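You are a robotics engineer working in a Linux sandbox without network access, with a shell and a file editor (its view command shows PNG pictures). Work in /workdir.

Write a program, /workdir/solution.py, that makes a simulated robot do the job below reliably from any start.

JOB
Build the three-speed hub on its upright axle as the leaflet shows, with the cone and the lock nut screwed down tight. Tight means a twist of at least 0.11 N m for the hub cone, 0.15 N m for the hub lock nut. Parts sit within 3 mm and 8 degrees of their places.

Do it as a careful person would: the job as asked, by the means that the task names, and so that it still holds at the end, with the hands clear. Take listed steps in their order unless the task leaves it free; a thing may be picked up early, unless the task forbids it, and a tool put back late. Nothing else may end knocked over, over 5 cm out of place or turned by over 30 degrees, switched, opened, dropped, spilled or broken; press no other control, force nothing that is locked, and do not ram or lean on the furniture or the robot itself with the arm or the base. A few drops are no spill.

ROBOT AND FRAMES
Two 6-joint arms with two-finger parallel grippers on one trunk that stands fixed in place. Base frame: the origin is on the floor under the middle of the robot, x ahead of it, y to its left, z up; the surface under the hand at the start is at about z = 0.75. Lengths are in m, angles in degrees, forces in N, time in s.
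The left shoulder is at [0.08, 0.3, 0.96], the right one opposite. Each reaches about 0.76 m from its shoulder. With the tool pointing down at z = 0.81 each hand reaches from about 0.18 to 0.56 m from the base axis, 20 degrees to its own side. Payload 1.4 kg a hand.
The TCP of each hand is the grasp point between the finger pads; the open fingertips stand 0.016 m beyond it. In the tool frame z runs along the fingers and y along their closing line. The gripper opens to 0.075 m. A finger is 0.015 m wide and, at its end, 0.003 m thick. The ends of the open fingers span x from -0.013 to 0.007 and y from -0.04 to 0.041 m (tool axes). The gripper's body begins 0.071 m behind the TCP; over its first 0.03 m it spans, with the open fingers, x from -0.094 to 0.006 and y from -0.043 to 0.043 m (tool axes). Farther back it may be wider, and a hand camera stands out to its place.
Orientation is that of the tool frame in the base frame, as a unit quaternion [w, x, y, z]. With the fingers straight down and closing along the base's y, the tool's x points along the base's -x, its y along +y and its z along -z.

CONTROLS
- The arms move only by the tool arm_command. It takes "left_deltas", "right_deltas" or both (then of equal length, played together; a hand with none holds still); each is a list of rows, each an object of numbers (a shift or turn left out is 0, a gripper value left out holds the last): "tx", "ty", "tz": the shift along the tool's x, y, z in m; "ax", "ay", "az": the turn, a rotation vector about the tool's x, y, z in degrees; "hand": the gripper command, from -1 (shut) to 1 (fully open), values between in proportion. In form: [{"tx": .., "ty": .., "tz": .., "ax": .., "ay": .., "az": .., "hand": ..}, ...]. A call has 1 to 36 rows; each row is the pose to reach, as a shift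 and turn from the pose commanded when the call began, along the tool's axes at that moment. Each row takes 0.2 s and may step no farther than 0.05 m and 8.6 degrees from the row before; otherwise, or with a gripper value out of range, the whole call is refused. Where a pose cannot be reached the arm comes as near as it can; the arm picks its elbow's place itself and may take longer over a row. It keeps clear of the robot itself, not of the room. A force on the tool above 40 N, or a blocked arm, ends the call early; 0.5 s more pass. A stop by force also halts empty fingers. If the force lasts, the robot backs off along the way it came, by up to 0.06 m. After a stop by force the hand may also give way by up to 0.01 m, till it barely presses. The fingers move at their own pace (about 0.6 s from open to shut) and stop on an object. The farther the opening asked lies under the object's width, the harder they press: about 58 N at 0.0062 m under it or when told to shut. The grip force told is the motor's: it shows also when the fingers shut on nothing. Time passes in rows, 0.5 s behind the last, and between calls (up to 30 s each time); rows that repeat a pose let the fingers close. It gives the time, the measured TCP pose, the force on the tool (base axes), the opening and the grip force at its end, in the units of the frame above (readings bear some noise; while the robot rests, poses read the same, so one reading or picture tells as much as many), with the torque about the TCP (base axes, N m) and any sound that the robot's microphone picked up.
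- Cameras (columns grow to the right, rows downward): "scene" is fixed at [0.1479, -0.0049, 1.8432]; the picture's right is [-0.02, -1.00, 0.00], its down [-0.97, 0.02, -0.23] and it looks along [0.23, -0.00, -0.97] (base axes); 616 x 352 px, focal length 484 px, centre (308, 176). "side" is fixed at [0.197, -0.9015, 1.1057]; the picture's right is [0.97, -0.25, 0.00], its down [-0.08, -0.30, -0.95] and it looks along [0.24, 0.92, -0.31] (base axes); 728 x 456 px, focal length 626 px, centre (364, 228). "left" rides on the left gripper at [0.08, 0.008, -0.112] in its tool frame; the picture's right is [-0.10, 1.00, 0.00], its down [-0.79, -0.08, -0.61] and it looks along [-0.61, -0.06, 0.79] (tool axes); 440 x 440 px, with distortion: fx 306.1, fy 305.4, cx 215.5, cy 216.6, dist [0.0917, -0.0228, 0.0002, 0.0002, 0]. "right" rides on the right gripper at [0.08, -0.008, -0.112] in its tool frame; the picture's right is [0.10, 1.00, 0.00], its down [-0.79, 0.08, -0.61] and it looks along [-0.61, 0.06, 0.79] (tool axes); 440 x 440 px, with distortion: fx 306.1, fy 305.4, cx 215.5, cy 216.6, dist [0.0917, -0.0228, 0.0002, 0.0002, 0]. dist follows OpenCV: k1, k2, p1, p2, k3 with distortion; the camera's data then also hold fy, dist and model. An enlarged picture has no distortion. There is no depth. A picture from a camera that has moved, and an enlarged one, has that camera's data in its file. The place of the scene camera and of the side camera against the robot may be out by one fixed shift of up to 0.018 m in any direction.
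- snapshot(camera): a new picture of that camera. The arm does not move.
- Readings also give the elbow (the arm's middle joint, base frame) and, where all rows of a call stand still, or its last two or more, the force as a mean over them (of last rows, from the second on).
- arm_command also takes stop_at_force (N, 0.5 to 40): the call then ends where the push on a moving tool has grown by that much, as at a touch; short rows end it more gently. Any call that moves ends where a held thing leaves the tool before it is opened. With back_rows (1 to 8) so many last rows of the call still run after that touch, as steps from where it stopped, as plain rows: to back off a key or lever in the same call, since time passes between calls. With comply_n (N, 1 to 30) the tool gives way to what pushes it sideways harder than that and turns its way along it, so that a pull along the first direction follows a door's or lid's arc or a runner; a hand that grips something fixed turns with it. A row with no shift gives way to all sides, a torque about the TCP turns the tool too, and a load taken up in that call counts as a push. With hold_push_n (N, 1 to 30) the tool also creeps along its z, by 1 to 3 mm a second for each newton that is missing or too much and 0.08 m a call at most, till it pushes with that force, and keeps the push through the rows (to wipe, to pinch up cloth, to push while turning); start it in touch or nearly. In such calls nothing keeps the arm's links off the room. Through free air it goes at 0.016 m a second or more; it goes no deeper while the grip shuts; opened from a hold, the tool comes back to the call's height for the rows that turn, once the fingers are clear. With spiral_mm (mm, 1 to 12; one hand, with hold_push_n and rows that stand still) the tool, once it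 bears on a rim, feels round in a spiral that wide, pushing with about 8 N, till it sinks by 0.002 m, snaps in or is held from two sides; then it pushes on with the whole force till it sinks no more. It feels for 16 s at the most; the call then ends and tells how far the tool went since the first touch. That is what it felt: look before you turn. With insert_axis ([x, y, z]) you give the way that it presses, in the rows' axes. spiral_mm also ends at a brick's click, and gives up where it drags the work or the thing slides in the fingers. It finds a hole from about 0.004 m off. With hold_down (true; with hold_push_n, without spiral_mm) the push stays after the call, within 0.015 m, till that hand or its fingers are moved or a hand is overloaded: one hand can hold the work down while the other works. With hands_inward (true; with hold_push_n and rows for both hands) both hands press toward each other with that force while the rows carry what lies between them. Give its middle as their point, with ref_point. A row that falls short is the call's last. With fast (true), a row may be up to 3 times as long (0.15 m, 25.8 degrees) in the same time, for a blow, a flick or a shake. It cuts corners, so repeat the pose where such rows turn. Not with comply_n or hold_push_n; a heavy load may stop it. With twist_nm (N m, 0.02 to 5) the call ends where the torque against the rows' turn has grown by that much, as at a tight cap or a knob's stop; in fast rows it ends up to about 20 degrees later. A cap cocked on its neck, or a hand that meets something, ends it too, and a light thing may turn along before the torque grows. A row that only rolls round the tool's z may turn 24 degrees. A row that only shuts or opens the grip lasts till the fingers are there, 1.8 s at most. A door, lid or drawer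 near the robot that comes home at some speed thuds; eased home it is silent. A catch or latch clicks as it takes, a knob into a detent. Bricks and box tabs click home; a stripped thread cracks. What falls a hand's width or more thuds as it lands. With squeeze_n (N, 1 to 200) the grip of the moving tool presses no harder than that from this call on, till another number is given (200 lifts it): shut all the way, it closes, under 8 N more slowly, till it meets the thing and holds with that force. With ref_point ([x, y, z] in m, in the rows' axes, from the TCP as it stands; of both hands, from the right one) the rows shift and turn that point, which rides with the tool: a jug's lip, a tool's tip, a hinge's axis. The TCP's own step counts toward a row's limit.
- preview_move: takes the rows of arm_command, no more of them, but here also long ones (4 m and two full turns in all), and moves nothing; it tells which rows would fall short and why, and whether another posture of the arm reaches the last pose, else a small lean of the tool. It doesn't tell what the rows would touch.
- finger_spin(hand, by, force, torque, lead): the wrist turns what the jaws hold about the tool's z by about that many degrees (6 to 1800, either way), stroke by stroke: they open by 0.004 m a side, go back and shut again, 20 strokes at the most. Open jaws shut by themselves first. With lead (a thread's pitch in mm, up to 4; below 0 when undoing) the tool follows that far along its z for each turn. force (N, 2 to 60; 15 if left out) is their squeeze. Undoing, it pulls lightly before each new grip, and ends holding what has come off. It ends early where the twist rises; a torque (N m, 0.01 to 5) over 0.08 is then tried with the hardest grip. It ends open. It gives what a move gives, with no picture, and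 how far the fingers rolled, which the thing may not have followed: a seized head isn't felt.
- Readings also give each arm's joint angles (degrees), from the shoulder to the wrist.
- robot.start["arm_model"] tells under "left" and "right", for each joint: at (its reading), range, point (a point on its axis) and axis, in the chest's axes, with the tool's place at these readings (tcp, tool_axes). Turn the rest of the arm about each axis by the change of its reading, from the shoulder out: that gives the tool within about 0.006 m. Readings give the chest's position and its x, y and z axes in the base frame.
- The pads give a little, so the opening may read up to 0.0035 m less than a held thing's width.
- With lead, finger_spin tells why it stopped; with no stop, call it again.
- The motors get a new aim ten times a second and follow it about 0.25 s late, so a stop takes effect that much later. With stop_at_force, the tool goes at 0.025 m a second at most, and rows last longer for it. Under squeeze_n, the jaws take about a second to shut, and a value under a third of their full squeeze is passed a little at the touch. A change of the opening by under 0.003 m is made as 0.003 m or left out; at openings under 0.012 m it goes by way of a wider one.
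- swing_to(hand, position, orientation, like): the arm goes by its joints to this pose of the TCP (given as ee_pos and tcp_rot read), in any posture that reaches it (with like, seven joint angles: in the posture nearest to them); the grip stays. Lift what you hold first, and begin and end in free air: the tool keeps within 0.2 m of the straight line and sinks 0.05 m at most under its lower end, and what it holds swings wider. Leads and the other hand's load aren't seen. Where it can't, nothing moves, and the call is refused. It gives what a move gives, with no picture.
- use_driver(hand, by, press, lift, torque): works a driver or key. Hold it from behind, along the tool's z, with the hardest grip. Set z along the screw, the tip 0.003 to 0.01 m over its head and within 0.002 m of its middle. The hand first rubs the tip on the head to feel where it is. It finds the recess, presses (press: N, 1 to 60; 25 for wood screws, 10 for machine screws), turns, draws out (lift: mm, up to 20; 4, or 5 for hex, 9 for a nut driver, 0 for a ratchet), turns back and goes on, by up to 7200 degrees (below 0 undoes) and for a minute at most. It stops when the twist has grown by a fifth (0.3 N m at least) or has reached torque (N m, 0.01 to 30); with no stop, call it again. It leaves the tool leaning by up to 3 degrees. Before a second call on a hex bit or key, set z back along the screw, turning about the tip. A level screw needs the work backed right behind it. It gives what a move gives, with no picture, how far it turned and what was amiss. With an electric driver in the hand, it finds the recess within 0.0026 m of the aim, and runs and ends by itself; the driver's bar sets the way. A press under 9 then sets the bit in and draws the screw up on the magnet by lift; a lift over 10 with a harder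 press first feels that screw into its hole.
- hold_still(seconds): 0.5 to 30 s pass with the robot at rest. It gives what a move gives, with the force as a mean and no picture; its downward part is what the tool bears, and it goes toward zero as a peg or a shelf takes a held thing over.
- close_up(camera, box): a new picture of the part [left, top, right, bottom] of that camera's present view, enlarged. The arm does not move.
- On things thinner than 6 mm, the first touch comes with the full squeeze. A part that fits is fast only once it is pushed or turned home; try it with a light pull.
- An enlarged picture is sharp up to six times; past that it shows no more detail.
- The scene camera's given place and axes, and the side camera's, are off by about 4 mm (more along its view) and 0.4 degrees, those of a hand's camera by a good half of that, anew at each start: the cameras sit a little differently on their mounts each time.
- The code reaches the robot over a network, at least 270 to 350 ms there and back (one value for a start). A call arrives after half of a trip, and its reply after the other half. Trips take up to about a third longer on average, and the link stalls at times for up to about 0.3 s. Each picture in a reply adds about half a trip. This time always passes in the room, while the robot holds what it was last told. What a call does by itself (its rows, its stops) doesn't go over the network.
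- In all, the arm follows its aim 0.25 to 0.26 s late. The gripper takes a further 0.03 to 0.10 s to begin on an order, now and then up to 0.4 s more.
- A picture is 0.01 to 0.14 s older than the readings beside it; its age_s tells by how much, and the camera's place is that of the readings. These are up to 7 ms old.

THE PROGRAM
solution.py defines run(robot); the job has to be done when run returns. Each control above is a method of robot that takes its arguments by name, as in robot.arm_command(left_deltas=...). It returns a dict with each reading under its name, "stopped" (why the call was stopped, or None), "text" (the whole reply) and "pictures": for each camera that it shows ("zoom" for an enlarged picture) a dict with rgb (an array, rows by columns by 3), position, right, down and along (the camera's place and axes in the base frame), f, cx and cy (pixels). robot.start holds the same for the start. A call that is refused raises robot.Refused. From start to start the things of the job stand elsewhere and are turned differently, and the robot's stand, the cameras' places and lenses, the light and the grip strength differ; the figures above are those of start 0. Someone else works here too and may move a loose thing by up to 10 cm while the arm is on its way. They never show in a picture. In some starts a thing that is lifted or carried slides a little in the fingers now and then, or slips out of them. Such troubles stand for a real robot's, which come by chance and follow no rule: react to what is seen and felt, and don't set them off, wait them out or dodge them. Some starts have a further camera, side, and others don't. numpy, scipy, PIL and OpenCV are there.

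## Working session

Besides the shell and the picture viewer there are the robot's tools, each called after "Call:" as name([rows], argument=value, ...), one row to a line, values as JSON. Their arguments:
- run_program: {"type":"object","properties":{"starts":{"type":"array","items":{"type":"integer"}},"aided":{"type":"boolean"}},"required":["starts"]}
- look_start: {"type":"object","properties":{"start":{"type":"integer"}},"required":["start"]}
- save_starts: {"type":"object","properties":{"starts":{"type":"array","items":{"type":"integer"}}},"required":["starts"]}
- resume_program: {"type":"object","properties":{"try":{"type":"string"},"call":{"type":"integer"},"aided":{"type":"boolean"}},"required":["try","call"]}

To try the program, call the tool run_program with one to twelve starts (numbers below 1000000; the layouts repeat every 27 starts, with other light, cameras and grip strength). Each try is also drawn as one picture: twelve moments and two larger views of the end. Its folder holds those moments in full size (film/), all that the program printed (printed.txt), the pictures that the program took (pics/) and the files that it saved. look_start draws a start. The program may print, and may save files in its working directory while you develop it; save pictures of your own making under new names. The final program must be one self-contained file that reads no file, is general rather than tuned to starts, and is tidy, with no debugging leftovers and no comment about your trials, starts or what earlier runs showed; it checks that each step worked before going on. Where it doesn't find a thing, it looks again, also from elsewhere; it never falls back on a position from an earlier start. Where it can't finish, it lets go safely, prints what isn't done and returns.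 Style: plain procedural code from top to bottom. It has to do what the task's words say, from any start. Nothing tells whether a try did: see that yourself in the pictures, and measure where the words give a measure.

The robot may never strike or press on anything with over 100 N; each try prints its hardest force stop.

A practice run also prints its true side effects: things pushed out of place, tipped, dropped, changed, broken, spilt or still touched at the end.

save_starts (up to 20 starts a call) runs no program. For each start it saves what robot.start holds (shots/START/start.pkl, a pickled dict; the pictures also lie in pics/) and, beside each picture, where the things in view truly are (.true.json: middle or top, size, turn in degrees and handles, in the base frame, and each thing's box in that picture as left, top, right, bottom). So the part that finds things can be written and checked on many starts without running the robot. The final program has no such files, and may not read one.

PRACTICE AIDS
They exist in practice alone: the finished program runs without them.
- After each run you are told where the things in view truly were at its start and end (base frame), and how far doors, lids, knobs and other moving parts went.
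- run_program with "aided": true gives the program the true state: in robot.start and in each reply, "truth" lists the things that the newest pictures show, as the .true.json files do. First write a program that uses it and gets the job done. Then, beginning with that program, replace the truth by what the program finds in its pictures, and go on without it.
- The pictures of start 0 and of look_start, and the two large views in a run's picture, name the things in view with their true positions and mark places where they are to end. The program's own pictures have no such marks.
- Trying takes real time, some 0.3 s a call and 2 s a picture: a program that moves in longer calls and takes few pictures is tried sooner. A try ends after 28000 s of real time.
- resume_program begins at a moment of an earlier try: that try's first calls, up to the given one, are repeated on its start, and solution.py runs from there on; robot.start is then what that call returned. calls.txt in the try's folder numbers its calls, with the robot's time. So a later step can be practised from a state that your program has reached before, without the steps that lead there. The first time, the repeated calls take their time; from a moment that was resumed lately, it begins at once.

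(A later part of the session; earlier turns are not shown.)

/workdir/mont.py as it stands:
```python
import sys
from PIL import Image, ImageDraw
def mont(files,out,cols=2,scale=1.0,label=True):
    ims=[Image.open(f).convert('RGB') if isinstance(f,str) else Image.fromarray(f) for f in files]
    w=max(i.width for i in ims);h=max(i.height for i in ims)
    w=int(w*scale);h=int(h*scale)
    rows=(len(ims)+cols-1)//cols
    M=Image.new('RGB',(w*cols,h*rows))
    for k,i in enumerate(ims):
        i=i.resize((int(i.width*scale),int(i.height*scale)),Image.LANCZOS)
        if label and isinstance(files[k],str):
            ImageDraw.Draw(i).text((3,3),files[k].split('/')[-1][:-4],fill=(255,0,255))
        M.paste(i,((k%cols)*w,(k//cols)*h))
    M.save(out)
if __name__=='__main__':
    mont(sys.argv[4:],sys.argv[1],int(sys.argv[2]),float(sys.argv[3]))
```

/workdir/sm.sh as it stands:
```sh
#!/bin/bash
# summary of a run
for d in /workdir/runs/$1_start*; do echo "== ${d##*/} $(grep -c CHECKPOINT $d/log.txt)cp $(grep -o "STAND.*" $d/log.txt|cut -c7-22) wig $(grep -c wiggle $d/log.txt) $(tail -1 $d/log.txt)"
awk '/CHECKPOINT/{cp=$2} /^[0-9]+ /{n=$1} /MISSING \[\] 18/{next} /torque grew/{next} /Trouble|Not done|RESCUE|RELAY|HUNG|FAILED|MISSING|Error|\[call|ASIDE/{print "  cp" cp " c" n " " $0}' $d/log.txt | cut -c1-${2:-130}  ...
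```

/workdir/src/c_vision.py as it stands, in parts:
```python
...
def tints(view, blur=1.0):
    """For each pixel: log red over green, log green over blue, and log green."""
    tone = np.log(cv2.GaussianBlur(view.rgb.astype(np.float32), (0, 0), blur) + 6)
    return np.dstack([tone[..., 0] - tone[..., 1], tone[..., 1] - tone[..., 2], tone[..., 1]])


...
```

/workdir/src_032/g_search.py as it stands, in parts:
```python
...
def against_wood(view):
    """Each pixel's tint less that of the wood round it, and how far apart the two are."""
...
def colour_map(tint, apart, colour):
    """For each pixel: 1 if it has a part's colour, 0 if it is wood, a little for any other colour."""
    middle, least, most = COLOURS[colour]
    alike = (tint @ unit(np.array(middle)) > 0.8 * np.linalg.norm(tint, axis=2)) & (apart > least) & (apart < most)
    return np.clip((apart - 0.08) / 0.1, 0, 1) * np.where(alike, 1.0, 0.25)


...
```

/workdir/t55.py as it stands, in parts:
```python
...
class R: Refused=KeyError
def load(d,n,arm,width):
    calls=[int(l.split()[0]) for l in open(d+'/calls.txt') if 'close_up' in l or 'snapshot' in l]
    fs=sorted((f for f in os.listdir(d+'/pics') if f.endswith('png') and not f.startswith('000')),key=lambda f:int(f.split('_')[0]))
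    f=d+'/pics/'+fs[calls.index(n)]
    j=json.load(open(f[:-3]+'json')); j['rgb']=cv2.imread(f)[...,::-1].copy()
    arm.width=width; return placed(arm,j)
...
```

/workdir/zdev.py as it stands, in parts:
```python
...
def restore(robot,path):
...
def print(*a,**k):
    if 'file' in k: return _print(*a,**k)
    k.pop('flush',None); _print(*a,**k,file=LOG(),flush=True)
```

```bash
cd /workdir; ./sm.sh 034 120 14 | grep -v "RELAY blue pawl"; grep -c REFIT runs/034_*/log.txt | cut -d: -f2 | xargs
```

```text
== 034_start55 19cp [437.93 -7.49] wig 2 calls 1444 wall 2291 in calls 2005 cpu 174
  cp0 c114 114 153 RESCUE blue pawl right 0 0 4.0 5.4
  cp4 c377 377 524 RELAY sliding clutch right 10 0 2.5 [340. -67.49] inf
  cp4 c389 Trouble: the right arm has no clear way.
== 034_start56 19cp [392.77 54.48] wig 6 calls 1615 wall 2529 in calls 2221 cpu 199
  cp5 c416 Trouble: the right arm has no clear way.
  cp10 c734 Trouble: the pawl plate is not where it lay.
  cp13 c955 Trouble: the hub shell is not where it lay.
     x4
== 034_start57 19cp [388.13 -61.21] wig 5 calls 1425 wall 2184 in calls 1896 cpu 182
  cp c129 129 185 MISSING ['gear ring'] 17 STAND [388.13 -61.21]
  cp3 c361 361 470 RELAY red spring right -10 30 4.0 [400. 58.79] inf
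  cp13 c994 Trouble: the hub shell is not where it lay.
== 034_start58 19cp [441. 91.22] wig 13 calls 1499 wall 2603 in calls 2328 cpu 175
== 034_start59 19cp [489.19 96.59] wig 22 calls 1590 wall 2701 in calls 2400 cpu 198
  cp2 c210 Trouble: the brass ball ring is not where it lay.
  cp2 c295 Trouble: the brass ball ring does not sit right in the fingers.
  cp4 c416 416 625 RELAY sliding clutch right 35 0 4.0 [300. -3.41] 6.0
== 034_start60 19cp [449.08 -14.01] wig 6 calls 1588 wall 2463 in calls 2155 cpu 199
  cp2 c235    [call 237 arm_command] stopped=stopped in row 4 (left hand): the held thing left the tool; the commanded p
  cp2 c235 Trouble: the brass ball ring slipped out of the fingers.
  cp4 c438 Trouble: the sliding clutch is not where it lay.
  cp13 c1047 Trouble: the right arm has no clear way.
== 034_start61 19cp [441.94 89.93] wig 4 calls 1358 wall 2219 in calls 1940 cpu 171
  cp5 c389    [call 391 arm_command] stopped=stopped in row 3 (right hand): the held thing left the tool; the commanded 
  cp5 c389 Trouble: the planet carrier slipped out of the fingers.
  cp13 c869    [call 871 arm_command] stopped=stopped in row 3 (right hand): the held thing left the tool; the commanded
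  cp13 c869 Trouble: the hub shell slipped out of the fingers.
== 034_start62 2cp [446.3 -52.56] wig 0 calls 408 wall 589 in calls 429 cpu 71
  cp c180 180 277 MISSING ['sprocket driver'] 17 STAND [446.3 -52.56]
  cp1 c321 Trouble: no sprocket driver is to be seen.
     x13
  cp1 c406 Not done: sprocket driver, brass ball ring, red spring, sliding clutch, planet carrier, planet gear, planet g
== 034_start63 19cp [442.82 -18.92] wig 9 calls 1338 wall 2331 in calls 2064 cpu 163
  cp2 c223 Trouble: the brass ball ring is not where it lay.
     x1
== 034_start64 19cp [442.3 -6.37] wig 12 calls 1643 wall 2541 in calls 2223 cpu 214
  cp10 c870 Trouble: the pawl plate can't be lined up.
  cp15 c1275    [call 1276 arm_command] stopped=stopped in row 4 (right hand): the held thing left the tool; the command
  cp15 c1275 Trouble: the hub cone slipped out of the fingers.
== 034_start73 19cp [488.69 0.99] wig 0 calls 1285 wall 2198 in calls 1933 cpu 164
== 034_start75 19cp [438.69 107.69] wig 4 calls 1414 wall 2287 in calls 2022 cpu 165
  cp11 c733 Trouble: the fingers can't get round the blue pawl.
  cp13 c903 Trouble: the hub shell is not where it lay.
7 6 1 2 6 8 1 0 3 3 4 5
```

```bash
cd /workdir; cat src/g_search.py | sed -n 1,232p
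```

```text
# ---------------------------------------------------------------- telling parts from the wood

WOOD = np.array([0.20, 0.32], np.float32)
# For each colour: its tint against the wood, and the least and the most that it stands out.
COLOURS = {"brass": ((0.08, 0.6), 0, 2), "grey": ((-0.2, -0.3), 0, 0.7), "blue": ((-0.34, -0.68), 0.55, 2),
           "green": ((-0.9, 0.1), 0.4, 3), "red": ((0.66, -0.2), 0.3, 3)}
KINDS = list({kind.name: kind for kind in ORDER}.values())


def against_wood(view):
    """Each pixel's tint less that of the wood round it, and how far apart the two are."""
    tint = (tints(view)[..., :2] - view.arm.grey).astype(np.float32)
    coarse = cv2.resize(tint, (55, 55), interpolation=cv2.INTER_AREA)
    wood = np.broadcast_to(WOOD, coarse.shape)
    for blur, within in ((25, 0.18), (8, 0.12), (5, 0.1)):
        like = (np.linalg.norm((coarse - wood) * (1.5, 1), axis=2, keepdims=True) < within).astype(np.float32)
        wood = (cv2.GaussianBlur(coarse * like, (0, 0), blur) + 0.01 * wood) / (cv2.GaussianBlur(like, (0, 0), blur)[..., None] + 0.01)
    tint = tint - cv2.resize(wood, tint.shape[1::-1])
    return tint, np.linalg.norm(tint * (1.5, 1), axis=2)


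def silhouette(view, shape, T, shrink=1):
    """The pixels that a shape or a tuple of convex solids covers at pose T (camera frame)."""
    mask = np.zeros((view.rgb.shape[0] // shrink, view.rgb.shape[1] // shrink), np.uint8)

    def pixels(points):
        return (((to_pixels(view, apply(T, points)) + 0.5) / shrink - 0.5).clip(-3000, 3000) * 8).round().astype(np.int32)

    for piece in shape:
        if isinstance(shape, tuple):
            cv2.fillConvexPoly(mask, cv2.convexHull(pixels(piece.corners)), 1, shift=3)
        else:
            for z in np.linspace(piece["low"], piece["high"], 2 + int((piece["high"] - piece["low"]) / 1.5)):
                cv2.fillPoly(mask, [pixels(np.c_[loop, np.full(len(loop), z)]) for loop in piece["loops"]], 1, shift=3)
    return mask


def grown(mask, radius):
    return cv2.dilate(mask.astype(np.uint8), cv2.getStructuringElement(cv2.MORPH_ELLIPSE, (2 * int(radius) + 1,) * 2))


def colour_map(tint, apart, colour):
    """For each pixel: 1 if it has a part's colour, 0 if it is wood, a little for any other colour."""
    middle, least, most = COLOURS[colour]
    alike = (tint @ unit(np.array(middle)) > 0.8 * np.linalg.norm(tint, axis=2)) & (apart > least) & (apart < most)
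    return np.clip((apart - 0.08) / 0.1, 0, 1) * np.where(alike, 1.0, 0.25)


def known_pixels(job, view, margin):
    """The pixels that show the gripper, the stand, the leaflet or a part already found, widened by margin millimetres."""
    back, size = inverse(view.eye), np.array(view.rgb.shape[1::-1])
    mask = silhouette(view, gripper_solids(view.arm.width, 2.5)[:-1], inverse(view.arm.mount))
    for shape, T in [(STAND + AXLE, job.stand), (job.leaflet, np.eye(4))] + [(part.kind.shape, part.pose) for part in job.parts]:
        depth = max((back @ T)[2, 3], 200) if isinstance(shape, list) else 400
        if isinstance(shape, tuple) or (np.abs(to_pixels(view, (back @ T)[:3, 3]) - size / 2) < size / 2 + 170 * view.f / depth).all():
            mask |= grown(silhouette(view, shape, back @ T), 1 + margin * view.f / depth)
    return mask > 0


def slide(view, kind, at, maps):
    """Slides a kind's silhouette over the picture. Returns how well it fills a patch of its colour, and the pose there."""
    like, odd, free = maps
    T = inverse(view.eye) @ at
    inside = silhouette(view, kind.shape, T, 4)
    ring = grown(inside, 2 + view.f / T[2, 3]) - grown(inside, 1)
    if not inside.any():
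        return 0.0, at
    x, y, w, h = cv2.boundingRect(ring | inside)

    def total(image, mask):
        return cv2.filter2D(image, -1, mask[y:y + h, x:x + w].astype(np.float32), borderType=cv2.BORDER_CONSTANT)

    seen = total(free, inside)
    fill = total(like * free, inside) / np.maximum(seen, 0.75 * inside.sum()) - total(odd * free, ring) / np.maximum(total(free, ring), 1)
    row, column = np.unravel_index(fill.argmax(), fill.shape)
    shift = 4 * np.array([column - x - w // 2, row - y - h // 2])
    return fill.max(), pose(on_level(view, to_pixels(view, T[:3, 3]) + shift, TABLE) - at[:3, 3]) @ at


def fit_lying(view, kind, at, reach, screens):
    """Fits a part that lies near a pose, whichever way it is turned. Returns its pose and the share of its edges found."""
    spread = (reach, reach, 1, 0.3, 0.3, 5 if kind.period else 0.01)
    fits = [locate([view], kind.shape, at, spread, reach, screens)]
    if kind.period:
        back, middle = inverse(view.eye), pose((kind.middle, 0, 0))
        turned = [fits[0][0] @ middle @ spin(turn) @ inverse(middle) for turn in np.arange(7.5, kind.period - 3, 7.5)]
        turned.sort(key=lambda T: -edge_score(view, kind.shape, back @ T))
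        fits += [locate([view], kind.shape, T, spread, 2, screens) for T in turned[:1 + int(kind.period // 120)]]
    T, found = max(fits, key=lambda fit: fit[1])
    return pose(T[:3, 3], (0, 0, heading(T[:, 0]))), found


def identify(job, view):
    """The best match between a kind of part and something unknown in an enlarged picture, as a part with its score."""
    tint, apart = against_wood(view)
    free, odd = (cv2.resize(image.astype(np.float32), None, fx=0.25, fy=0.25, interpolation=cv2.INTER_AREA)
                 for image in (~known_pixels(job, view, 1.5), apart > 0.16))
    likes = {colour: cv2.resize(colour_map(tint, apart, colour).astype(np.float32), free.shape[::-1], interpolation=cv2.INTER_AREA)
             for colour in COLOURS}
    guesses = []
    for kind in KINDS:
        middle = on_level(view, np.array(view.rgb.shape[1::-1]) / 2, TABLE + kind.height / 2) * (1, 1, 0) + UP * TABLE
        poses = [pose(middle, (0, 0, yaw)) @ pose((-kind.middle, 0, 0)) for yaw in (range(0, kind.period, 15) if kind in (PAWL, CLUTCH) else [0])]
        guesses.append((*max((slide(view, kind, T, (likes[kind.colour], odd, free)) for T in poses), key=lambda guess: guess[0]), kind))
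    parts = []
    for fill, at, kind in sorted(guesses, key=lambda guess: -guess[0])[:4]:
        if fill > 0.2:
            T, found = fit_lying(view, kind, at, 3, screens_near(job, at[:3, 3]))
            T[2, 3] = TABLE
            parts.append(SimpleNamespace(kind=kind, pose=T, score=found * (0.5 + 0.5 * fill), fitted=False, done=False, base=None, seat=None))
    note("identify", view, sorted(parts, key=lambda part: -part.score))
    return max(parts, key=lambda part: part.score, default=None)


# ---------------------------------------------------------------- searching the table

CELL = 5
CELLS = np.stack(np.meshgrid(np.arange(170, 900, CELL), np.arange(-660, 661, CELL), [TABLE], indexing="ij"), -1)[:, :, 0]
LEAFLET = np.r_[box((-3, 250), (-220, 220), (0,)), box((110, 150), (-220, 220), (270,))]


def within_table(job, points):
    return ((points[..., :2] > job.table[0]) & (points[..., :2] < job.table[1])).all(-1)


def map_room(job, wood, looked):
    """Takes the table's edges from where wood was seen, and the leaflet from the wide patch behind the stand without any."""
    solid = cv2.morphologyEx(wood.astype(np.uint8), cv2.MORPH_OPEN, np.ones((5, 5)))
    xs, ys = CELLS[solid.sum(1) > 12, 0, 0], CELLS[0, solid.sum(0) > 12, 1]
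    if len(xs) and len(ys):
        job.table = np.array([(xs.min(), ys.min()), (xs.max(), ys.max())])
        left, back = max(ys.max(), 400), max(xs.max(), 760)
        job.walls = TRUNK + (convex(box((-400, 2000), (left, 2000), (0, 2000))), convex(box((back, 2000), (-2000, 2000), (0, 2000))))
    offsets = np.stack(np.meshgrid(*[np.arange(-250, 251, CELL)] * 2, indexing="ij"), -1)
    behind_stand, best = (CELLS[..., 0] > job.stand[0, 3] + 70) & (np.abs(CELLS[..., 1] - job.stand[1, 3]) < 250), 1.35
    for yaw in range(-20, 21, 2):
        depth, side = offsets @ toward(yaw)[:2], np.abs(offsets @ toward(yaw + 90)[:2])
        inside = (depth > 0) & (depth < 80) & (side < 210)
        around = (depth > -30) & (depth < 80) & (side < 240) & ~inside
        score = behind_stand * sum(cv2.filter2D(image.astype(np.float32), -1, np.float32(mask / mask.sum()), borderType=cv2.BORDER_CONSTANT)
                                   for image, mask in ((looked & ~wood, inside), (wood, around)))
        if score.max() > best:
            best, foot = score.max(), pose(CELLS.reshape(-1, 3)[score.argmax()], (0, 0, yaw))
            job.leaflet = (convex(apply(foot, LEAFLET)),)


def wood_cells(view, apart, gripper):
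    """The cells of the table that a picture shows as bare wood, and those that it shows at all."""
    local = apply(inverse(view.eye), CELLS)
    pixels, near = to_pixels(view, local), (local[..., 2] > 50) & (np.linalg.norm(local, axis=2) < 700)
    plain = (apart < 0.11) & (np.linalg.norm((tints(view)[..., :2] - view.arm.grey - WOOD) * (1.5, 1), axis=2) < 0.22)
    plain &= grown(cv2.erode(np.uint8(apart > 0.16), np.ones((2, 2))), 3) == 0
    return (near & (sample(np.float32(image & ~gripper), pixels) > 0.9) for image in (plain, np.ones_like(plain)))


def odd_patches(job, view, apart, gripper):
    """The places and widths of patches on the table that are neither wood nor anything known, the largest first."""
    rows, columns = np.indices(apart.shape)
    odd = (apart > 0.16) & ~known_pixels(job, view, 5) & within_table(job, on_level(view, np.dstack([columns, rows]), TABLE))
    odd = cv2.morphologyEx(cv2.morphologyEx(odd.astype(np.uint8), cv2.MORPH_OPEN, np.ones((2, 2))), cv2.MORPH_CLOSE, np.ones((5, 5)))
    count, labels, stats, _ = cv2.connectedComponentsWithStats(odd)
    cut = grown(gripper, 2) > 0
    cut[:3] = cut[:, :3] = cut[:, -3:] = True
    patches = []
    for k in 1 + np.argsort(-stats[1:count, cv2.CC_STAT_AREA]):
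        place = on_level(view, stats[k, :2] + stats[k, 2:4] / 2, TABLE + 8)
        scale = apply(inverse(view.eye), place)[2] / view.f
        area, width = stats[k, cv2.CC_STAT_AREA] * scale ** 2, stats[k, 2:4].max() * scale
        if area > max(45, 0.1 * width ** 2) and width < 190 and np.linalg.norm(place - view.eye[:3, 3]) < 580 and not cut[labels == k].any():
            patches.append((place, width))
    return patches


def middle_of(part):
    return apply(part.pose, (part.kind.middle, 0, 0))


def name_patch(job, arm, place, width):
    """Enlarges a patch and notes the parts in it. Tells whether there were any."""
    view, count = close_up(arm, place, 1.3 * width + 25), len(job.parts)
    while (part := identify(job, view)) is not None and part.score > 0.44:
        rivals = [other for other in job.parts if not other.fitted
                  and np.linalg.norm((middle_of(other) - middle_of(part))[:2]) < 0.7 * (other.kind.radius + part.kind.radius)]
        if any(other.score >= part.score for other in rivals):
            break
        job.parts = [other for other in job.parts if all(other is not rival for rival in rivals)] + [part]
        note("FOUND", part.kind.name, middle_of(part)[:2], heading(part.pose[:, 0]), part.score)
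    return len(job.parts) > count


def lookouts(arm):
    """Poses high above the table from which the arm can look over it."""
    poses = [tool_pose(arm.points[0] * (1, 1, 0) + reach * toward(yaw) + (0, 0, 1000), yaw, pitch) for reach in range(170, 471, 60)
             for yaw in arm.outward * np.arange(-75, 61, 15) for pitch in (-12, 0, 12, 24)]
    return [T for T in poses if 170 < T[0, 3] < 530 and arm.outward * T[1, 3] > 0 and reaches(arm, T, 5)]


def in_sight(arm, T, cells, screens):
    """Which cells the camera sees from near by and past the shut fingers and the screens, with the tool at T."""
    eye = T @ arm.mount
    local = apply(inverse(eye), cells)
    across, down = np.abs(local[:, 0]) / np.maximum(local[:, 2], 1), local[:, 1] / np.maximum(local[:, 2], 1)
    seen = (np.linalg.norm(local, axis=1) < 530) & (across < 0.62) & (down > -0.62) & (down < np.minimum(0.3, 1.3 * across - 0.24))
    seen[seen] = ~covered(screens, cells[seen], eye[:3, 3])
    return seen


def tall_things(job):
    solids = [apply(job.stand, prism(10, 0, AXLE_TIP)), apply(job.stand, box((-22, 22), (-26, 26), (0, 20)))]
    solids += [apply(part.pose, prism(part.kind.radius, 0, part.kind.height)) for part in job.parts if part.pose[2, 3] + part.kind.height > TABLE + 20]
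    return tuple(convex(corners) for corners in solids) + job.leaflet


def taken_cells(job):
    """The cells under and close round the stand, the leaflet and the parts already found."""
    taken = (np.abs(apply(inverse(job.stand), CELLS)[..., :2]) < (42, 62)).all(2)
    for solid in job.leaflet:
        taken |= distance_to(solid, CELLS.reshape(-1, 3) + 5 * UP).reshape(taken.shape) < 8
    for part in job.parts:
        taken |= np.linalg.norm((CELLS - middle_of(part))[..., :2], axis=2) < part.kind.radius + 7
    return taken


def go_to_lookout(job, weights, least):
    """Moves the arm that can see most of the weighted cells for the shortest way. Returns it, or None if none sees enough."""
    cells, weights, screens = CELLS[weights > 0], weights[weights > 0], tall_things(job)
    stride, options = 1 + len(cells) // 1200, []
    for arm in job.arms:
        other = other_arm(job, arm)
        for T in arm.lookouts:
            gain = stride * weights[::stride] @ in_sight(arm, T, cells[::stride], screens)
            way = np.linalg.norm(difference(T, arm.aim) * (1, 1, 1, 4, 4, 4))
```

```bash
cd /workdir; grep -nE "identify|FOUND" runs/034_start62/log.txt | grep -iE "driver|identify *$" | head -20; grep FOUND runs/034_start62/log.txt | cut -d' ' -f1,4- | head -30 | paste - -
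```

```text
2:70 90 identify pawl plate 0.21 | sprocket driver 0.14 |
5:71 90 identify 
8:72 90 identify 
11:73 90 identify 
14:74 90 identify 
18:80 105 identify 
21:81 105 identify 
24:82 105 identify 
27:83 105 identify 
31:86 115 identify 
35:91 123 identify 
38:92 123 identify 
43:93 123 identify 
46:94 123 identify 
49:95 123 identify 
55:105 145 identify sprocket driver 0.11 | gear ring 0.07 |
59:110 154 identify 
124:251 379 identify sprocket driver 0.10 | pawl plate 0.09 |
128:262 398 identify sprocket driver 0.09 | gear ring 0.08 |
136:282 432 identify 
71 brass ball ring [268.29 118.87] -0.0 0.75	72 planet carrier [417.16 26.89] 20.1 0.64
73 large ball cage [397.94 292.15] 0.0 0.77	74 sliding clutch [384.91 -105.61] 6.69 0.69
80 gear ring [292.88 -301.32] -0.0 0.57	81 pawl plate [449.69 -421.41] 179.92 0.65
82 hub cone [390.34 -241.31] 0.0 0.59	83 small ball cage [408.32 -476.52] 0.0 0.75
86 lock nut [526.35 -330.24] 83.05 0.68	91 red spring [514.25 247.6] 0.0 0.62
92 planet gear [486.24 137.25] 18.2 0.6	93 green spacer [574.33 -18.98] 0.0 0.75
93 planet gear [541.43 47.15] 32.55 0.61	94 planet gear [578.19 77.3] 21.29 0.6
95 blue pawl [555.36 172.86] 49.28 0.78	100 hub shell [283.25 -453.69] 0.0 0.74
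110 blue pawl [495.01 -267.37] 96.88 0.81	
```

```bash
cd /workdir; sed -n 232,300p src/g_search.py; d=runs/034_start62; ls $d | grep -E "n00(69|70|71)|n010[45]|n025[01]|n026[12]"; python3 mont.py m.png 4 0.7 $d/n0070_identify*.jpg $d/n0105_identify*.jpg $d/n0251_identify*.jpg $d/n0262_identify*.jpg
```

```text
            way = np.linalg.norm(difference(T, arm.aim) * (1, 1, 1, 4, 4, 4))
            if gain > least and way > 50:
                options.append((gain / (600 + way + np.linalg.norm(difference(parking_pose(other), other.aim)[:3])), arm, T))
    for _, arm, T in sorted(options, key=lambda option: -option[0]):
        if clearance(job, T, gripper_solids(0), job.fixed_points) > 15:
            make_room(job, arm, T)
            if arm.opening:
                set_fingers(arm, 0, squeeze_n=200)
            if plan_route(job, arm, arm.aim, T):
                travel(job, arm, T)
                return arm
    return None


def missing(job):
    return [kind for kind in KINDS if sum(part.kind is kind for part in job.parts) < sum(other is kind for other in ORDER)]


def search(job, near=None, mapping=False):
    """Looks over the table, or the part of it near a point, for parts not yet found; with mapping, also for its edges."""
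    area = (np.abs(CELLS[..., 1] - job.stand[1, 3]) < 500) & (CELLS[..., 0] < 770)
    area &= True if near is None else np.linalg.norm(CELLS[..., :2] - near[:2], axis=2) < 135
    wood, looked, tries, puzzles = np.zeros_like(area), np.zeros_like(area), np.zeros(area.shape), []
    for _ in range(30 if near is None else 6):
        unknown = area & ~wood & ~taken_cells(job) & (within_table(job, CELLS) | (mapping & ~looked))
        unknown = cv2.morphologyEx(unknown.astype(np.uint8), cv2.MORPH_OPEN, np.ones((2, 2))) > 0
        if not missing(job):
            unknown &= mapping & ~looked
        arm = go_to_lookout(job, unknown * 0.3 ** tries, 2 if missing(job) else 400)
        if arm is None:
            break
        view = snapshot(arm)
        apart, gripper = against_wood(view)[1], silhouette(view, gripper_solids(arm.width, 2.5)[:-1], inverse(arm.mount)) > 0
        bare, shown = wood_cells(view, apart, gripper)
        wood, looked = wood | bare, looked | shown
        tries += in_sight(arm, arm.aim, CELLS.reshape(-1, 3), tall_things(job)).reshape(area.shape)
        if mapping:
            map_room(job, wood, looked)
        note("scan", job, view, wood, looked, unknown)
        done = []
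        while missing(job):
            patches = [(place, width) for place, width in odd_patches(job, view, apart, gripper)
                       if sum(np.linalg.norm(place - other) < 15 for other in puzzles + 2 * done) < 2]
            if not patches:
                break
            done.append(patches[0][0])
            if not name_patch(job, arm, *patches[0]):
                puzzles.append(patches[0][0])
n0069_scan.jpg
n0069_scan.pkl
n0070_identify7.jpg
n0071_identify8.jpg
n0071_identify9.jpg
n0104_scan.jpg
n0104_scan.pkl
n0105_identify49.jpg
n0250_scan.jpg
n0250_scan.pkl
n0251_identify124.jpg
n0261_scan.jpg
n0261_scan.pkl
n0262_identify131.jpg
```

View /workdir/m.png

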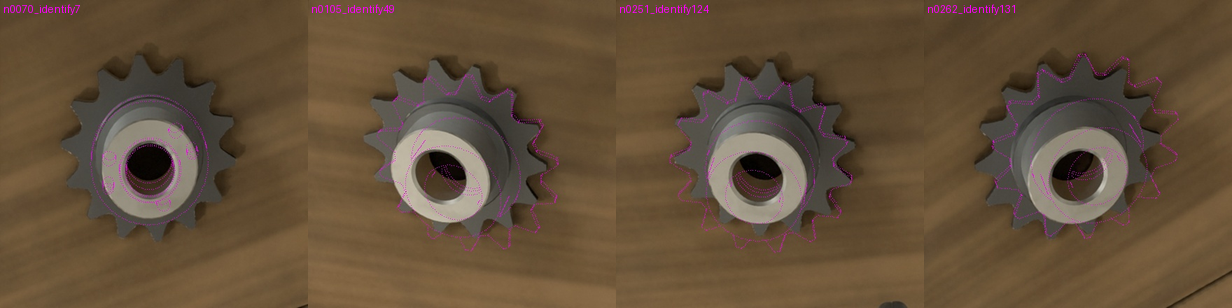

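```bash
cd /workdir; grep -nE "identify" runs/034_start57/log.txt | grep -iE "gear ring" | head; cat > t63.py <<'E'
exec(open('t55.py').read().split("def dataset")[0])
ims=[]
for d,n,side in (('runs/034_start62',70,1),('runs/034_start62',105,1)):
    job=restore(R(),d+'/cp_0.pkl'); arm=job.arms[side]; v=load(d,n,arm,0)
    tint,apart=against_wood(v); print(arm.grey,(tints(v)[...,:2]-arm.grey)[20:60,20:60].mean((0,1)))
    for p in ((220,110),(220,130),(160,230),(215,300),(120,220)): print(p,v.rgb[p[1],p[0]],tint[p[1],p[0]],apart[p[1],p[0]])
    ims+=[v.rgb,np.dstack([colour_map(tint,apart,'grey')*255,(apart>.16)*100,np.clip(apart*255,0,255)]).astype(np.uint8)]
cv2.imwrite('m.png',np.hstack([cv2.resize(i,(330,330)) for i in ims])[...,::-1])
E
python3 t63.py
```

```text
2:68 84 identify hub shell 0.57 | gear ring 0.19 |
49:98 131 identify sprocket driver 0.59 | gear ring 0.08 |
429:730 1010 identify gear ring 0.47 | lock nut 0.19 |
[0.06 0.14] [0.22 0.34]
(220, 110) [43 41 36] [-0.24 -0.38] 0.5227810331123269
(220, 130) [41 40 34] [-0.25 -0.37] 0.528212627995629
(160, 230) [131 125 108] [-0.24 -0.34] 0.49012822206848733
(215, 300) [125 119 102] [-0.23 -0.33] 0.47904315339607084
(120, 220) [58 56 50] [-0.25 -0.38] 0.5388334541895194
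[0.06 0.14] [0.22 0.34]
(220, 110) [49 42 32] [-0.15 -0.27] 0.3590178303250287
(220, 130) [60 58 52] [-0.25 -0.39] 0.5470884364794614
(160, 230) [48 34 18] [-0. -0.] 0.008337336072137014
(215, 300) [171 163 141] [-0.23 -0.34] 0.4863549890590091
(120, 220) [91 86 73] [-0.23 -0.34] 0.4846721668682021
```

View /workdir/m.png

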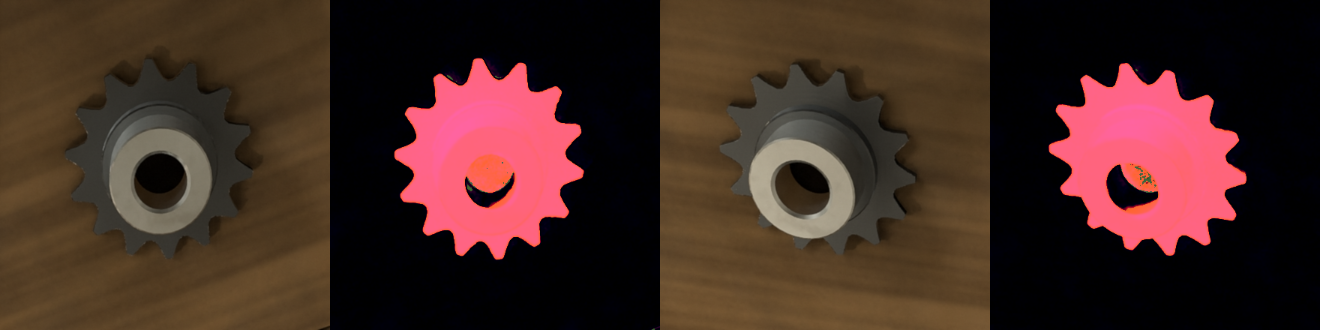

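```bash
cd /workdir; ls; wc -l src/*; cat src/g_search.py
```

```text
chk.py
dev.py
e1.py
e2.py
e3.py
e4.py
e5.py
ed.py
lay.py
lg.sh
lib0.py
log.txt
m.png
m2.png
mk.sh
mont.py
pics
runs
sh.sh
shapes0.py
shots
sm.sh
solution.py
src
src_025
src_027
src_030
src_032
st.py
start0
t1.py
t10.py
t11.py
t12.py
t13.py
t14.py
t15.py
t16.py
t17.py
t18.py
t19.py
t2.py
t20.py
t21.py
t22.py
t23.py
t24.py
t25.py
t26.py
t27.py
t28.py
t29.py
t3.py
t30.py
t31.py
t32.py
t33.py
t34.py
t35.py
t36.py
t37.py
t4.py
t40.py
t41.py
t42.py
t43.py
t44.py
t45.py
t5.py
t50.py
t51.py
t52.py
t53.py
t54.py
t55.py
t56.py
t57.py
t58.py
t59.py
t6.py
t60.py
t61.py
t62.py
t63.py
t7.py
t8.py
t9.py
tmp
x1.py
x10.py
x11.py
x2.py
x3.py
x4.py
x5.py
x6.py
x7.py
x8.py
x9.py
zdev.py
   210 src/a_geom.py
    77 src/b_parts.py
   204 src/c_vision.py
   238 src/d_arm.py
   114 src/e_room.py
   104 src/f_survey.py
   279 src/g_search.py
   242 src/h_plan.py
   506 src/i_handle.py
   252 src/k_main.py
  2226 total
# ---------------------------------------------------------------- telling parts from the wood

WOOD = np.array([0.20, 0.32], np.float32)
# For each colour: its tint against the wood, and the least and the most that it stands out.
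COLOURS = {"brass": ((0.08, 0.6), 0, 2), "grey": ((-0.2, -0.3), 0, 0.7), "blue": ((-0.34, -0.68), 0.55, 2),
           "green": ((-0.9, 0.1), 0.4, 3), "red": ((0.66, -0.2), 0.3, 3)}
KINDS = list({kind.name: kind for kind in ORDER}.values())


def against_wood(view):
    """Each pixel's tint less that of the wood round it, and how far apart the two are."""
    tint = (tints(view)[..., :2] - view.arm.grey).astype(np.float32)
    coarse = cv2.resize(tint, (55, 55), interpolation=cv2.INTER_AREA)
    wood = np.broadcast_to(WOOD, coarse.shape)
    for blur, within in ((25, 0.18), (8, 0.12), (5, 0.1)):
        like = (np.linalg.norm((coarse - wood) * (1.5, 1), axis=2, keepdims=True) < within).astype(np.float32)
        wood = (cv2.GaussianBlur(coarse * like, (0, 0), blur) + 0.01 * wood) / (cv2.GaussianBlur(like, (0, 0), blur)[..., None] + 0.01)
    tint = tint - cv2.resize(wood, tint.shape[1::-1])
    return tint, np.linalg.norm(tint * (1.5, 1), axis=2)


def silhouette(view, shape, T, shrink=1):
    """The pixels that a shape or a tuple of convex solids covers at pose T (camera frame)."""
    mask = np.zeros((view.rgb.shape[0] // shrink, view.rgb.shape[1] // shrink), np.uint8)

    def pixels(points):
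        return (((to_pixels(view, apply(T, points)) + 0.5) / shrink - 0.5).clip(-3000, 3000) * 8).round().astype(np.int32)

    for piece in shape:
        if isinstance(shape, tuple):
            cv2.fillConvexPoly(mask, cv2.convexHull(pixels(piece.corners)), 1, shift=3)
        else:
            for z in np.linspace(piece["low"], piece["high"], 2 + int((piece["high"] - piece["low"]) / 1.5)):
                cv2.fillPoly(mask, [pixels(np.c_[loop, np.full(len(loop), z)]) for loop in piece["loops"]], 1, shift=3)
    return mask


def grown(mask, radius):
    return cv2.dilate(mask.astype(np.uint8), cv2.getStructuringElement(cv2.MORPH_ELLIPSE, (2 * int(radius) + 1,) * 2))


def colour_map(tint, apart, colour):
    """For each pixel: 1 if it has a part's colour, 0 if it is wood, a little for any other colour."""
    middle, least, most = COLOURS[colour]
    alike = (tint @ unit(np.array(middle)) > 0.8 * np.linalg.norm(tint, axis=2)) & (apart > least) & (apart < most)
    return np.clip((apart - 0.08) / 0.1, 0, 1) * np.where(alike, 1.0, 0.25)


def known_pixels(job, view, margin):
    """The pixels that show the gripper, the stand, the leaflet or a part already found, widened by margin millimetres."""
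    back, size = inverse(view.eye), np.array(view.rgb.shape[1::-1])
    mask = silhouette(view, gripper_solids(view.arm.width, 2.5)[:-1], inverse(view.arm.mount))
    for shape, T in [(STAND + AXLE, job.stand), (job.leaflet, np.eye(4))] + [(part.kind.shape, part.pose) for part in job.parts]:
        depth = max((back @ T)[2, 3], 200) if isinstance(shape, list) else 400
        if isinstance(shape, tuple) or (np.abs(to_pixels(view, (back @ T)[:3, 3]) - size / 2) < size / 2 + 170 * view.f / depth).all():
            mask |= grown(silhouette(view, shape, back @ T), 1 + margin * view.f / depth)
    return mask > 0


def slide(view, kind, at, maps):
    """Slides a kind's silhouette over the picture. Returns how well it fills a patch of its colour, and the pose there."""
    like, odd, free = maps
    T = inverse(view.eye) @ at
    inside = silhouette(view, kind.shape, T, 4)
    ring = grown(inside, 2 + view.f / T[2, 3]) - grown(inside, 1)
    if not inside.any():
        return 0.0, at
    x, y, w, h = cv2.boundingRect(ring | inside)

    def total(image, mask):
        return cv2.filter2D(image, -1, mask[y:y + h, x:x + w].astype(np.float32), borderType=cv2.BORDER_CONSTANT)

    seen = total(free, inside)
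    fill = total(like * free, inside) / np.maximum(seen, 0.75 * inside.sum()) - total(odd * free, ring) / np.maximum(total(free, ring), 1)
    row, column = np.unravel_index(fill.argmax(), fill.shape)
    shift = 4 * np.array([column - x - w // 2, row - y - h // 2])
    return fill.max(), pose(on_level(view, to_pixels(view, T[:3, 3]) + shift, TABLE) - at[:3, 3]) @ at


def fit_lying(view, kind, at, reach, screens):
    """Fits a part that lies near a pose, whichever way it is turned. Returns its pose and the share of its edges found."""
    spread = (reach, reach, 1, 0.3, 0.3, 5 if kind.period else 0.01)
    fits = [locate([view], kind.shape, at, spread, reach, screens)]
    if kind.period:
        back, middle = inverse(view.eye), pose((kind.middle, 0, 0))
        turned = [fits[0][0] @ middle @ spin(turn) @ inverse(middle) for turn in np.arange(7.5, kind.period - 3, 7.5)]
        turned.sort(key=lambda T: -edge_score(view, kind.shape, back @ T))
        fits += [locate([view], kind.shape, T, spread, 2, screens) for T in turned[:1 + int(kind.period // 120)]]
    T, found = max(fits, key=lambda fit: fit[1])
    return pose(T[:3, 3], (0, 0, heading(T[:, 0]))), found


def identify(job, view):
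    """The best match between a kind of part and something unknown in an enlarged picture, as a part with its score."""
    tint, apart = against_wood(view)
    free, odd = (cv2.resize(image.astype(np.float32), None, fx=0.25, fy=0.25, interpolation=cv2.INTER_AREA)
                 for image in (~known_pixels(job, view, 1.5), apart > 0.16))
    likes = {colour: cv2.resize(colour_map(tint, apart, colour).astype(np.float32), free.shape[::-1], interpolation=cv2.INTER_AREA)
             for colour in COLOURS}
    guesses = []
    for kind in KINDS:
        middle = on_level(view, np.array(view.rgb.shape[1::-1]) / 2, TABLE + kind.height / 2) * (1, 1, 0) + UP * TABLE
        poses = [pose(middle, (0, 0, yaw)) @ pose((-kind.middle, 0, 0)) for yaw in (range(0, kind.period, 15) if kind in (PAWL, CLUTCH) else [0])]
        guesses.append((*max((slide(view, kind, T, (likes[kind.colour], odd, free)) for T in poses), key=lambda guess: guess[0]), kind))
    parts = []
    for fill, at, kind in sorted(guesses, key=lambda guess: -guess[0])[:4]:
        if fill > 0.2:
            T, found = fit_lying(view, kind, at, 3, screens_near(job, at[:3, 3]))
            T[2, 3] = TABLE
            parts.append(SimpleNamespace(kind=kind, pose=T, score=found * (0.5 + 0.5 * fill), fitted=False, done=False, base=None, seat=None))
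    note("identify", view, sorted(parts, key=lambda part: -part.score))
    return max(parts, key=lambda part: part.score, default=None)


# ---------------------------------------------------------------- searching the table

CELL = 5
CELLS = np.stack(np.meshgrid(np.arange(170, 900, CELL), np.arange(-660, 661, CELL), [TABLE], indexing="ij"), -1)[:, :, 0]
LEAFLET = np.r_[box((-3, 250), (-220, 220), (0,)), box((110, 150), (-220, 220), (270,))]


def within_table(job, points):
    return ((points[..., :2] > job.table[0]) & (points[..., :2] < job.table[1])).all(-1)


def map_room(job, wood, looked):
    """Takes the table's edges from where wood was seen, and the leaflet from the wide patch behind the stand without any."""
    solid = cv2.morphologyEx(wood.astype(np.uint8), cv2.MORPH_OPEN, np.ones((5, 5)))
    xs, ys = CELLS[solid.sum(1) > 12, 0, 0], CELLS[0, solid.sum(0) > 12, 1]
    if len(xs) and len(ys):
        job.table = np.array([(xs.min(), ys.min()), (xs.max(), ys.max())])
        left, back = max(ys.max(), 400), max(xs.max(), 760)
        job.walls = TRUNK + (convex(box((-400, 2000), (left, 2000), (0, 2000))), convex(box((back, 2000), (-2000, 2000), (0, 2000))))
    offsets = np.stack(np.meshgrid(*[np.arange(-250, 251, CELL)] * 2, indexing="ij"), -1)
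    behind_stand, best = (CELLS[..., 0] > job.stand[0, 3] + 70) & (np.abs(CELLS[..., 1] - job.stand[1, 3]) < 250), 1.35
    for yaw in range(-20, 21, 2):
        depth, side = offsets @ toward(yaw)[:2], np.abs(offsets @ toward(yaw + 90)[:2])
        inside = (depth > 0) & (depth < 80) & (side < 210)
        around = (depth > -30) & (depth < 80) & (side < 240) & ~inside
        score = behind_stand * sum(cv2.filter2D(image.astype(np.float32), -1, np.float32(mask / mask.sum()), borderType=cv2.BORDER_CONSTANT)
                                   for image, mask in ((looked & ~wood, inside), (wood, around)))
        if score.max() > best:
            best, foot = score.max(), pose(CELLS.reshape(-1, 3)[score.argmax()], (0, 0, yaw))
            job.leaflet = (convex(apply(foot, LEAFLET)),)


def wood_cells(view, apart, gripper):
    """The cells of the table that a picture shows as bare wood, and those that it shows at all."""
    local = apply(inverse(view.eye), CELLS)
    pixels, near = to_pixels(view, local), (local[..., 2] > 50) & (np.linalg.norm(local, axis=2) < 700)
    plain = (apart < 0.11) & (np.linalg.norm((tints(view)[..., :2] - view.arm.grey - WOOD) * (1.5, 1), axis=2) < 0.22)
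    plain &= grown(cv2.erode(np.uint8(apart > 0.16), np.ones((2, 2))), 3) == 0
    return (near & (sample(np.float32(image & ~gripper), pixels) > 0.9) for image in (plain, np.ones_like(plain)))


def odd_patches(job, view, apart, gripper):
    """The places and widths of patches on the table that are neither wood nor anything known, the largest first."""
    rows, columns = np.indices(apart.shape)
    odd = (apart > 0.16) & ~known_pixels(job, view, 5) & within_table(job, on_level(view, np.dstack([columns, rows]), TABLE))
    odd = cv2.morphologyEx(cv2.morphologyEx(odd.astype(np.uint8), cv2.MORPH_OPEN, np.ones((2, 2))), cv2.MORPH_CLOSE, np.ones((5, 5)))
    count, labels, stats, _ = cv2.connectedComponentsWithStats(odd)
    cut = grown(gripper, 2) > 0
    cut[:3] = cut[:, :3] = cut[:, -3:] = True
    patches = []
    for k in 1 + np.argsort(-stats[1:count, cv2.CC_STAT_AREA]):
        place = on_level(view, stats[k, :2] + stats[k, 2:4] / 2, TABLE + 8)
        scale = apply(inverse(view.eye), place)[2] / view.f
        area, width = stats[k, cv2.CC_STAT_AREA] * scale ** 2, stats[k, 2:4].max() * scale
        if area > max(45, 0.1 * width ** 2) and width < 190 and np.linalg.norm(place - view.eye[:3, 3]) < 580 and not cut[labels == k].any():
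            patches.append((place, width))
    return patches


def middle_of(part):
    return apply(part.pose, (part.kind.middle, 0, 0))


def name_patch(job, arm, place, width):
    """Enlarges a patch and notes the parts in it. Tells whether there were any."""
    view, count = close_up(arm, place, 1.3 * width + 25), len(job.parts)
    while (part := identify(job, view)) is not None and part.score > 0.44:
        rivals = [other for other in job.parts if not other.fitted
                  and np.linalg.norm((middle_of(other) - middle_of(part))[:2]) < 0.7 * (other.kind.radius + part.kind.radius)]
        if any(other.score >= part.score for other in rivals):
            break
        job.parts = [other for other in job.parts if all(other is not rival for rival in rivals)] + [part]
        note("FOUND", part.kind.name, middle_of(part)[:2], heading(part.pose[:, 0]), part.score)
    return len(job.parts) > count


def lookouts(arm):
    """Poses high above the table from which the arm can look over it."""
    poses = [tool_pose(arm.points[0] * (1, 1, 0) + reach * toward(yaw) + (0, 0, 1000), yaw, pitch) for reach in range(170, 471, 60)
             for yaw in arm.outward * np.arange(-75, 61, 15) for pitch in (-12, 0, 12, 24)]
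    return [T for T in poses if 170 < T[0, 3] < 530 and arm.outward * T[1, 3] > 0 and reaches(arm, T, 5)]


def in_sight(arm, T, cells, screens):
    """Which cells the camera sees from near by and past the shut fingers and the screens, with the tool at T."""
    eye = T @ arm.mount
    local = apply(inverse(eye), cells)
    across, down = np.abs(local[:, 0]) / np.maximum(local[:, 2], 1), local[:, 1] / np.maximum(local[:, 2], 1)
    seen = (np.linalg.norm(local, axis=1) < 530) & (across < 0.62) & (down > -0.62) & (down < np.minimum(0.3, 1.3 * across - 0.24))
    seen[seen] = ~covered(screens, cells[seen], eye[:3, 3])
    return seen


def tall_things(job):
    solids = [apply(job.stand, prism(10, 0, AXLE_TIP)), apply(job.stand, box((-22, 22), (-26, 26), (0, 20)))]
    solids += [apply(part.pose, prism(part.kind.radius, 0, part.kind.height)) for part in job.parts if part.pose[2, 3] + part.kind.height > TABLE + 20]
    return tuple(convex(corners) for corners in solids) + job.leaflet


def taken_cells(job):
    """The cells under and close round the stand, the leaflet and the parts already found."""
    taken = (np.abs(apply(inverse(job.stand), CELLS)[..., :2]) < (42, 62)).all(2)
    for solid in job.leaflet:
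        taken |= distance_to(solid, CELLS.reshape(-1, 3) + 5 * UP).reshape(taken.shape) < 8
    for part in job.parts:
        taken |= np.linalg.norm((CELLS - middle_of(part))[..., :2], axis=2) < part.kind.radius + 7
    return taken


def go_to_lookout(job, weights, least):
    """Moves the arm that can see most of the weighted cells for the shortest way. Returns it, or None if none sees enough."""
    cells, weights, screens = CELLS[weights > 0], weights[weights > 0], tall_things(job)
    stride, options = 1 + len(cells) // 1200, []
    for arm in job.arms:
        other = other_arm(job, arm)
        for T in arm.lookouts:
            gain = stride * weights[::stride] @ in_sight(arm, T, cells[::stride], screens)
            way = np.linalg.norm(difference(T, arm.aim) * (1, 1, 1, 4, 4, 4))
            if gain > least and way > 50:
                options.append((gain / (600 + way + np.linalg.norm(difference(parking_pose(other), other.aim)[:3])), arm, T))
    for _, arm, T in sorted(options, key=lambda option: -option[0]):
        if clearance(job, T, gripper_solids(0), job.fixed_points) > 15:
            make_room(job, arm, T)
            if arm.opening:
                set_fingers(arm, 0, squeeze_n=200)
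            if plan_route(job, arm, arm.aim, T):
                travel(job, arm, T)
                return arm
    return None


def missing(job):
    return [kind for kind in KINDS if sum(part.kind is kind for part in job.parts) < sum(other is kind for other in ORDER)]


def search(job, near=None, mapping=False):
    """Looks over the table, or the part of it near a point, for parts not yet found; with mapping, also for its edges."""
    area = (np.abs(CELLS[..., 1] - job.stand[1, 3]) < 500) & (CELLS[..., 0] < 770)
    area &= True if near is None else np.linalg.norm(CELLS[..., :2] - near[:2], axis=2) < 135
    wood, looked, tries, puzzles = np.zeros_like(area), np.zeros_like(area), np.zeros(area.shape), []
    for _ in range(30 if near is None else 6):
        unknown = area & ~wood & ~taken_cells(job) & (within_table(job, CELLS) | (mapping & ~looked))
        unknown = cv2.morphologyEx(unknown.astype(np.uint8), cv2.MORPH_OPEN, np.ones((2, 2))) > 0
        if not missing(job):
            unknown &= mapping & ~looked
        arm = go_to_lookout(job, unknown * 0.3 ** tries, 2 if missing(job) else 400)
        if arm is None:
            break
        view = snapshot(arm)
        apart, gripper = against_wood(view)[1], silhouette(view, gripper_solids(arm.width, 2.5)[:-1], inverse(arm.mount)) > 0
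        bare, shown = wood_cells(view, apart, gripper)
        wood, looked = wood | bare, looked | shown
        tries += in_sight(arm, arm.aim, CELLS.reshape(-1, 3), tall_things(job)).reshape(area.shape)
        if mapping:
            map_room(job, wood, looked)
        note("scan", job, view, wood, looked, unknown)
        done = []
        while missing(job):
            patches = [(place, width) for place, width in odd_patches(job, view, apart, gripper)
                       if sum(np.linalg.norm(place - other) < 15 for other in puzzles + 2 * done) < 2]
            if not patches:
                break
            done.append(patches[0][0])
            if not name_patch(job, arm, *patches[0]):
                puzzles.append(patches[0][0])
```

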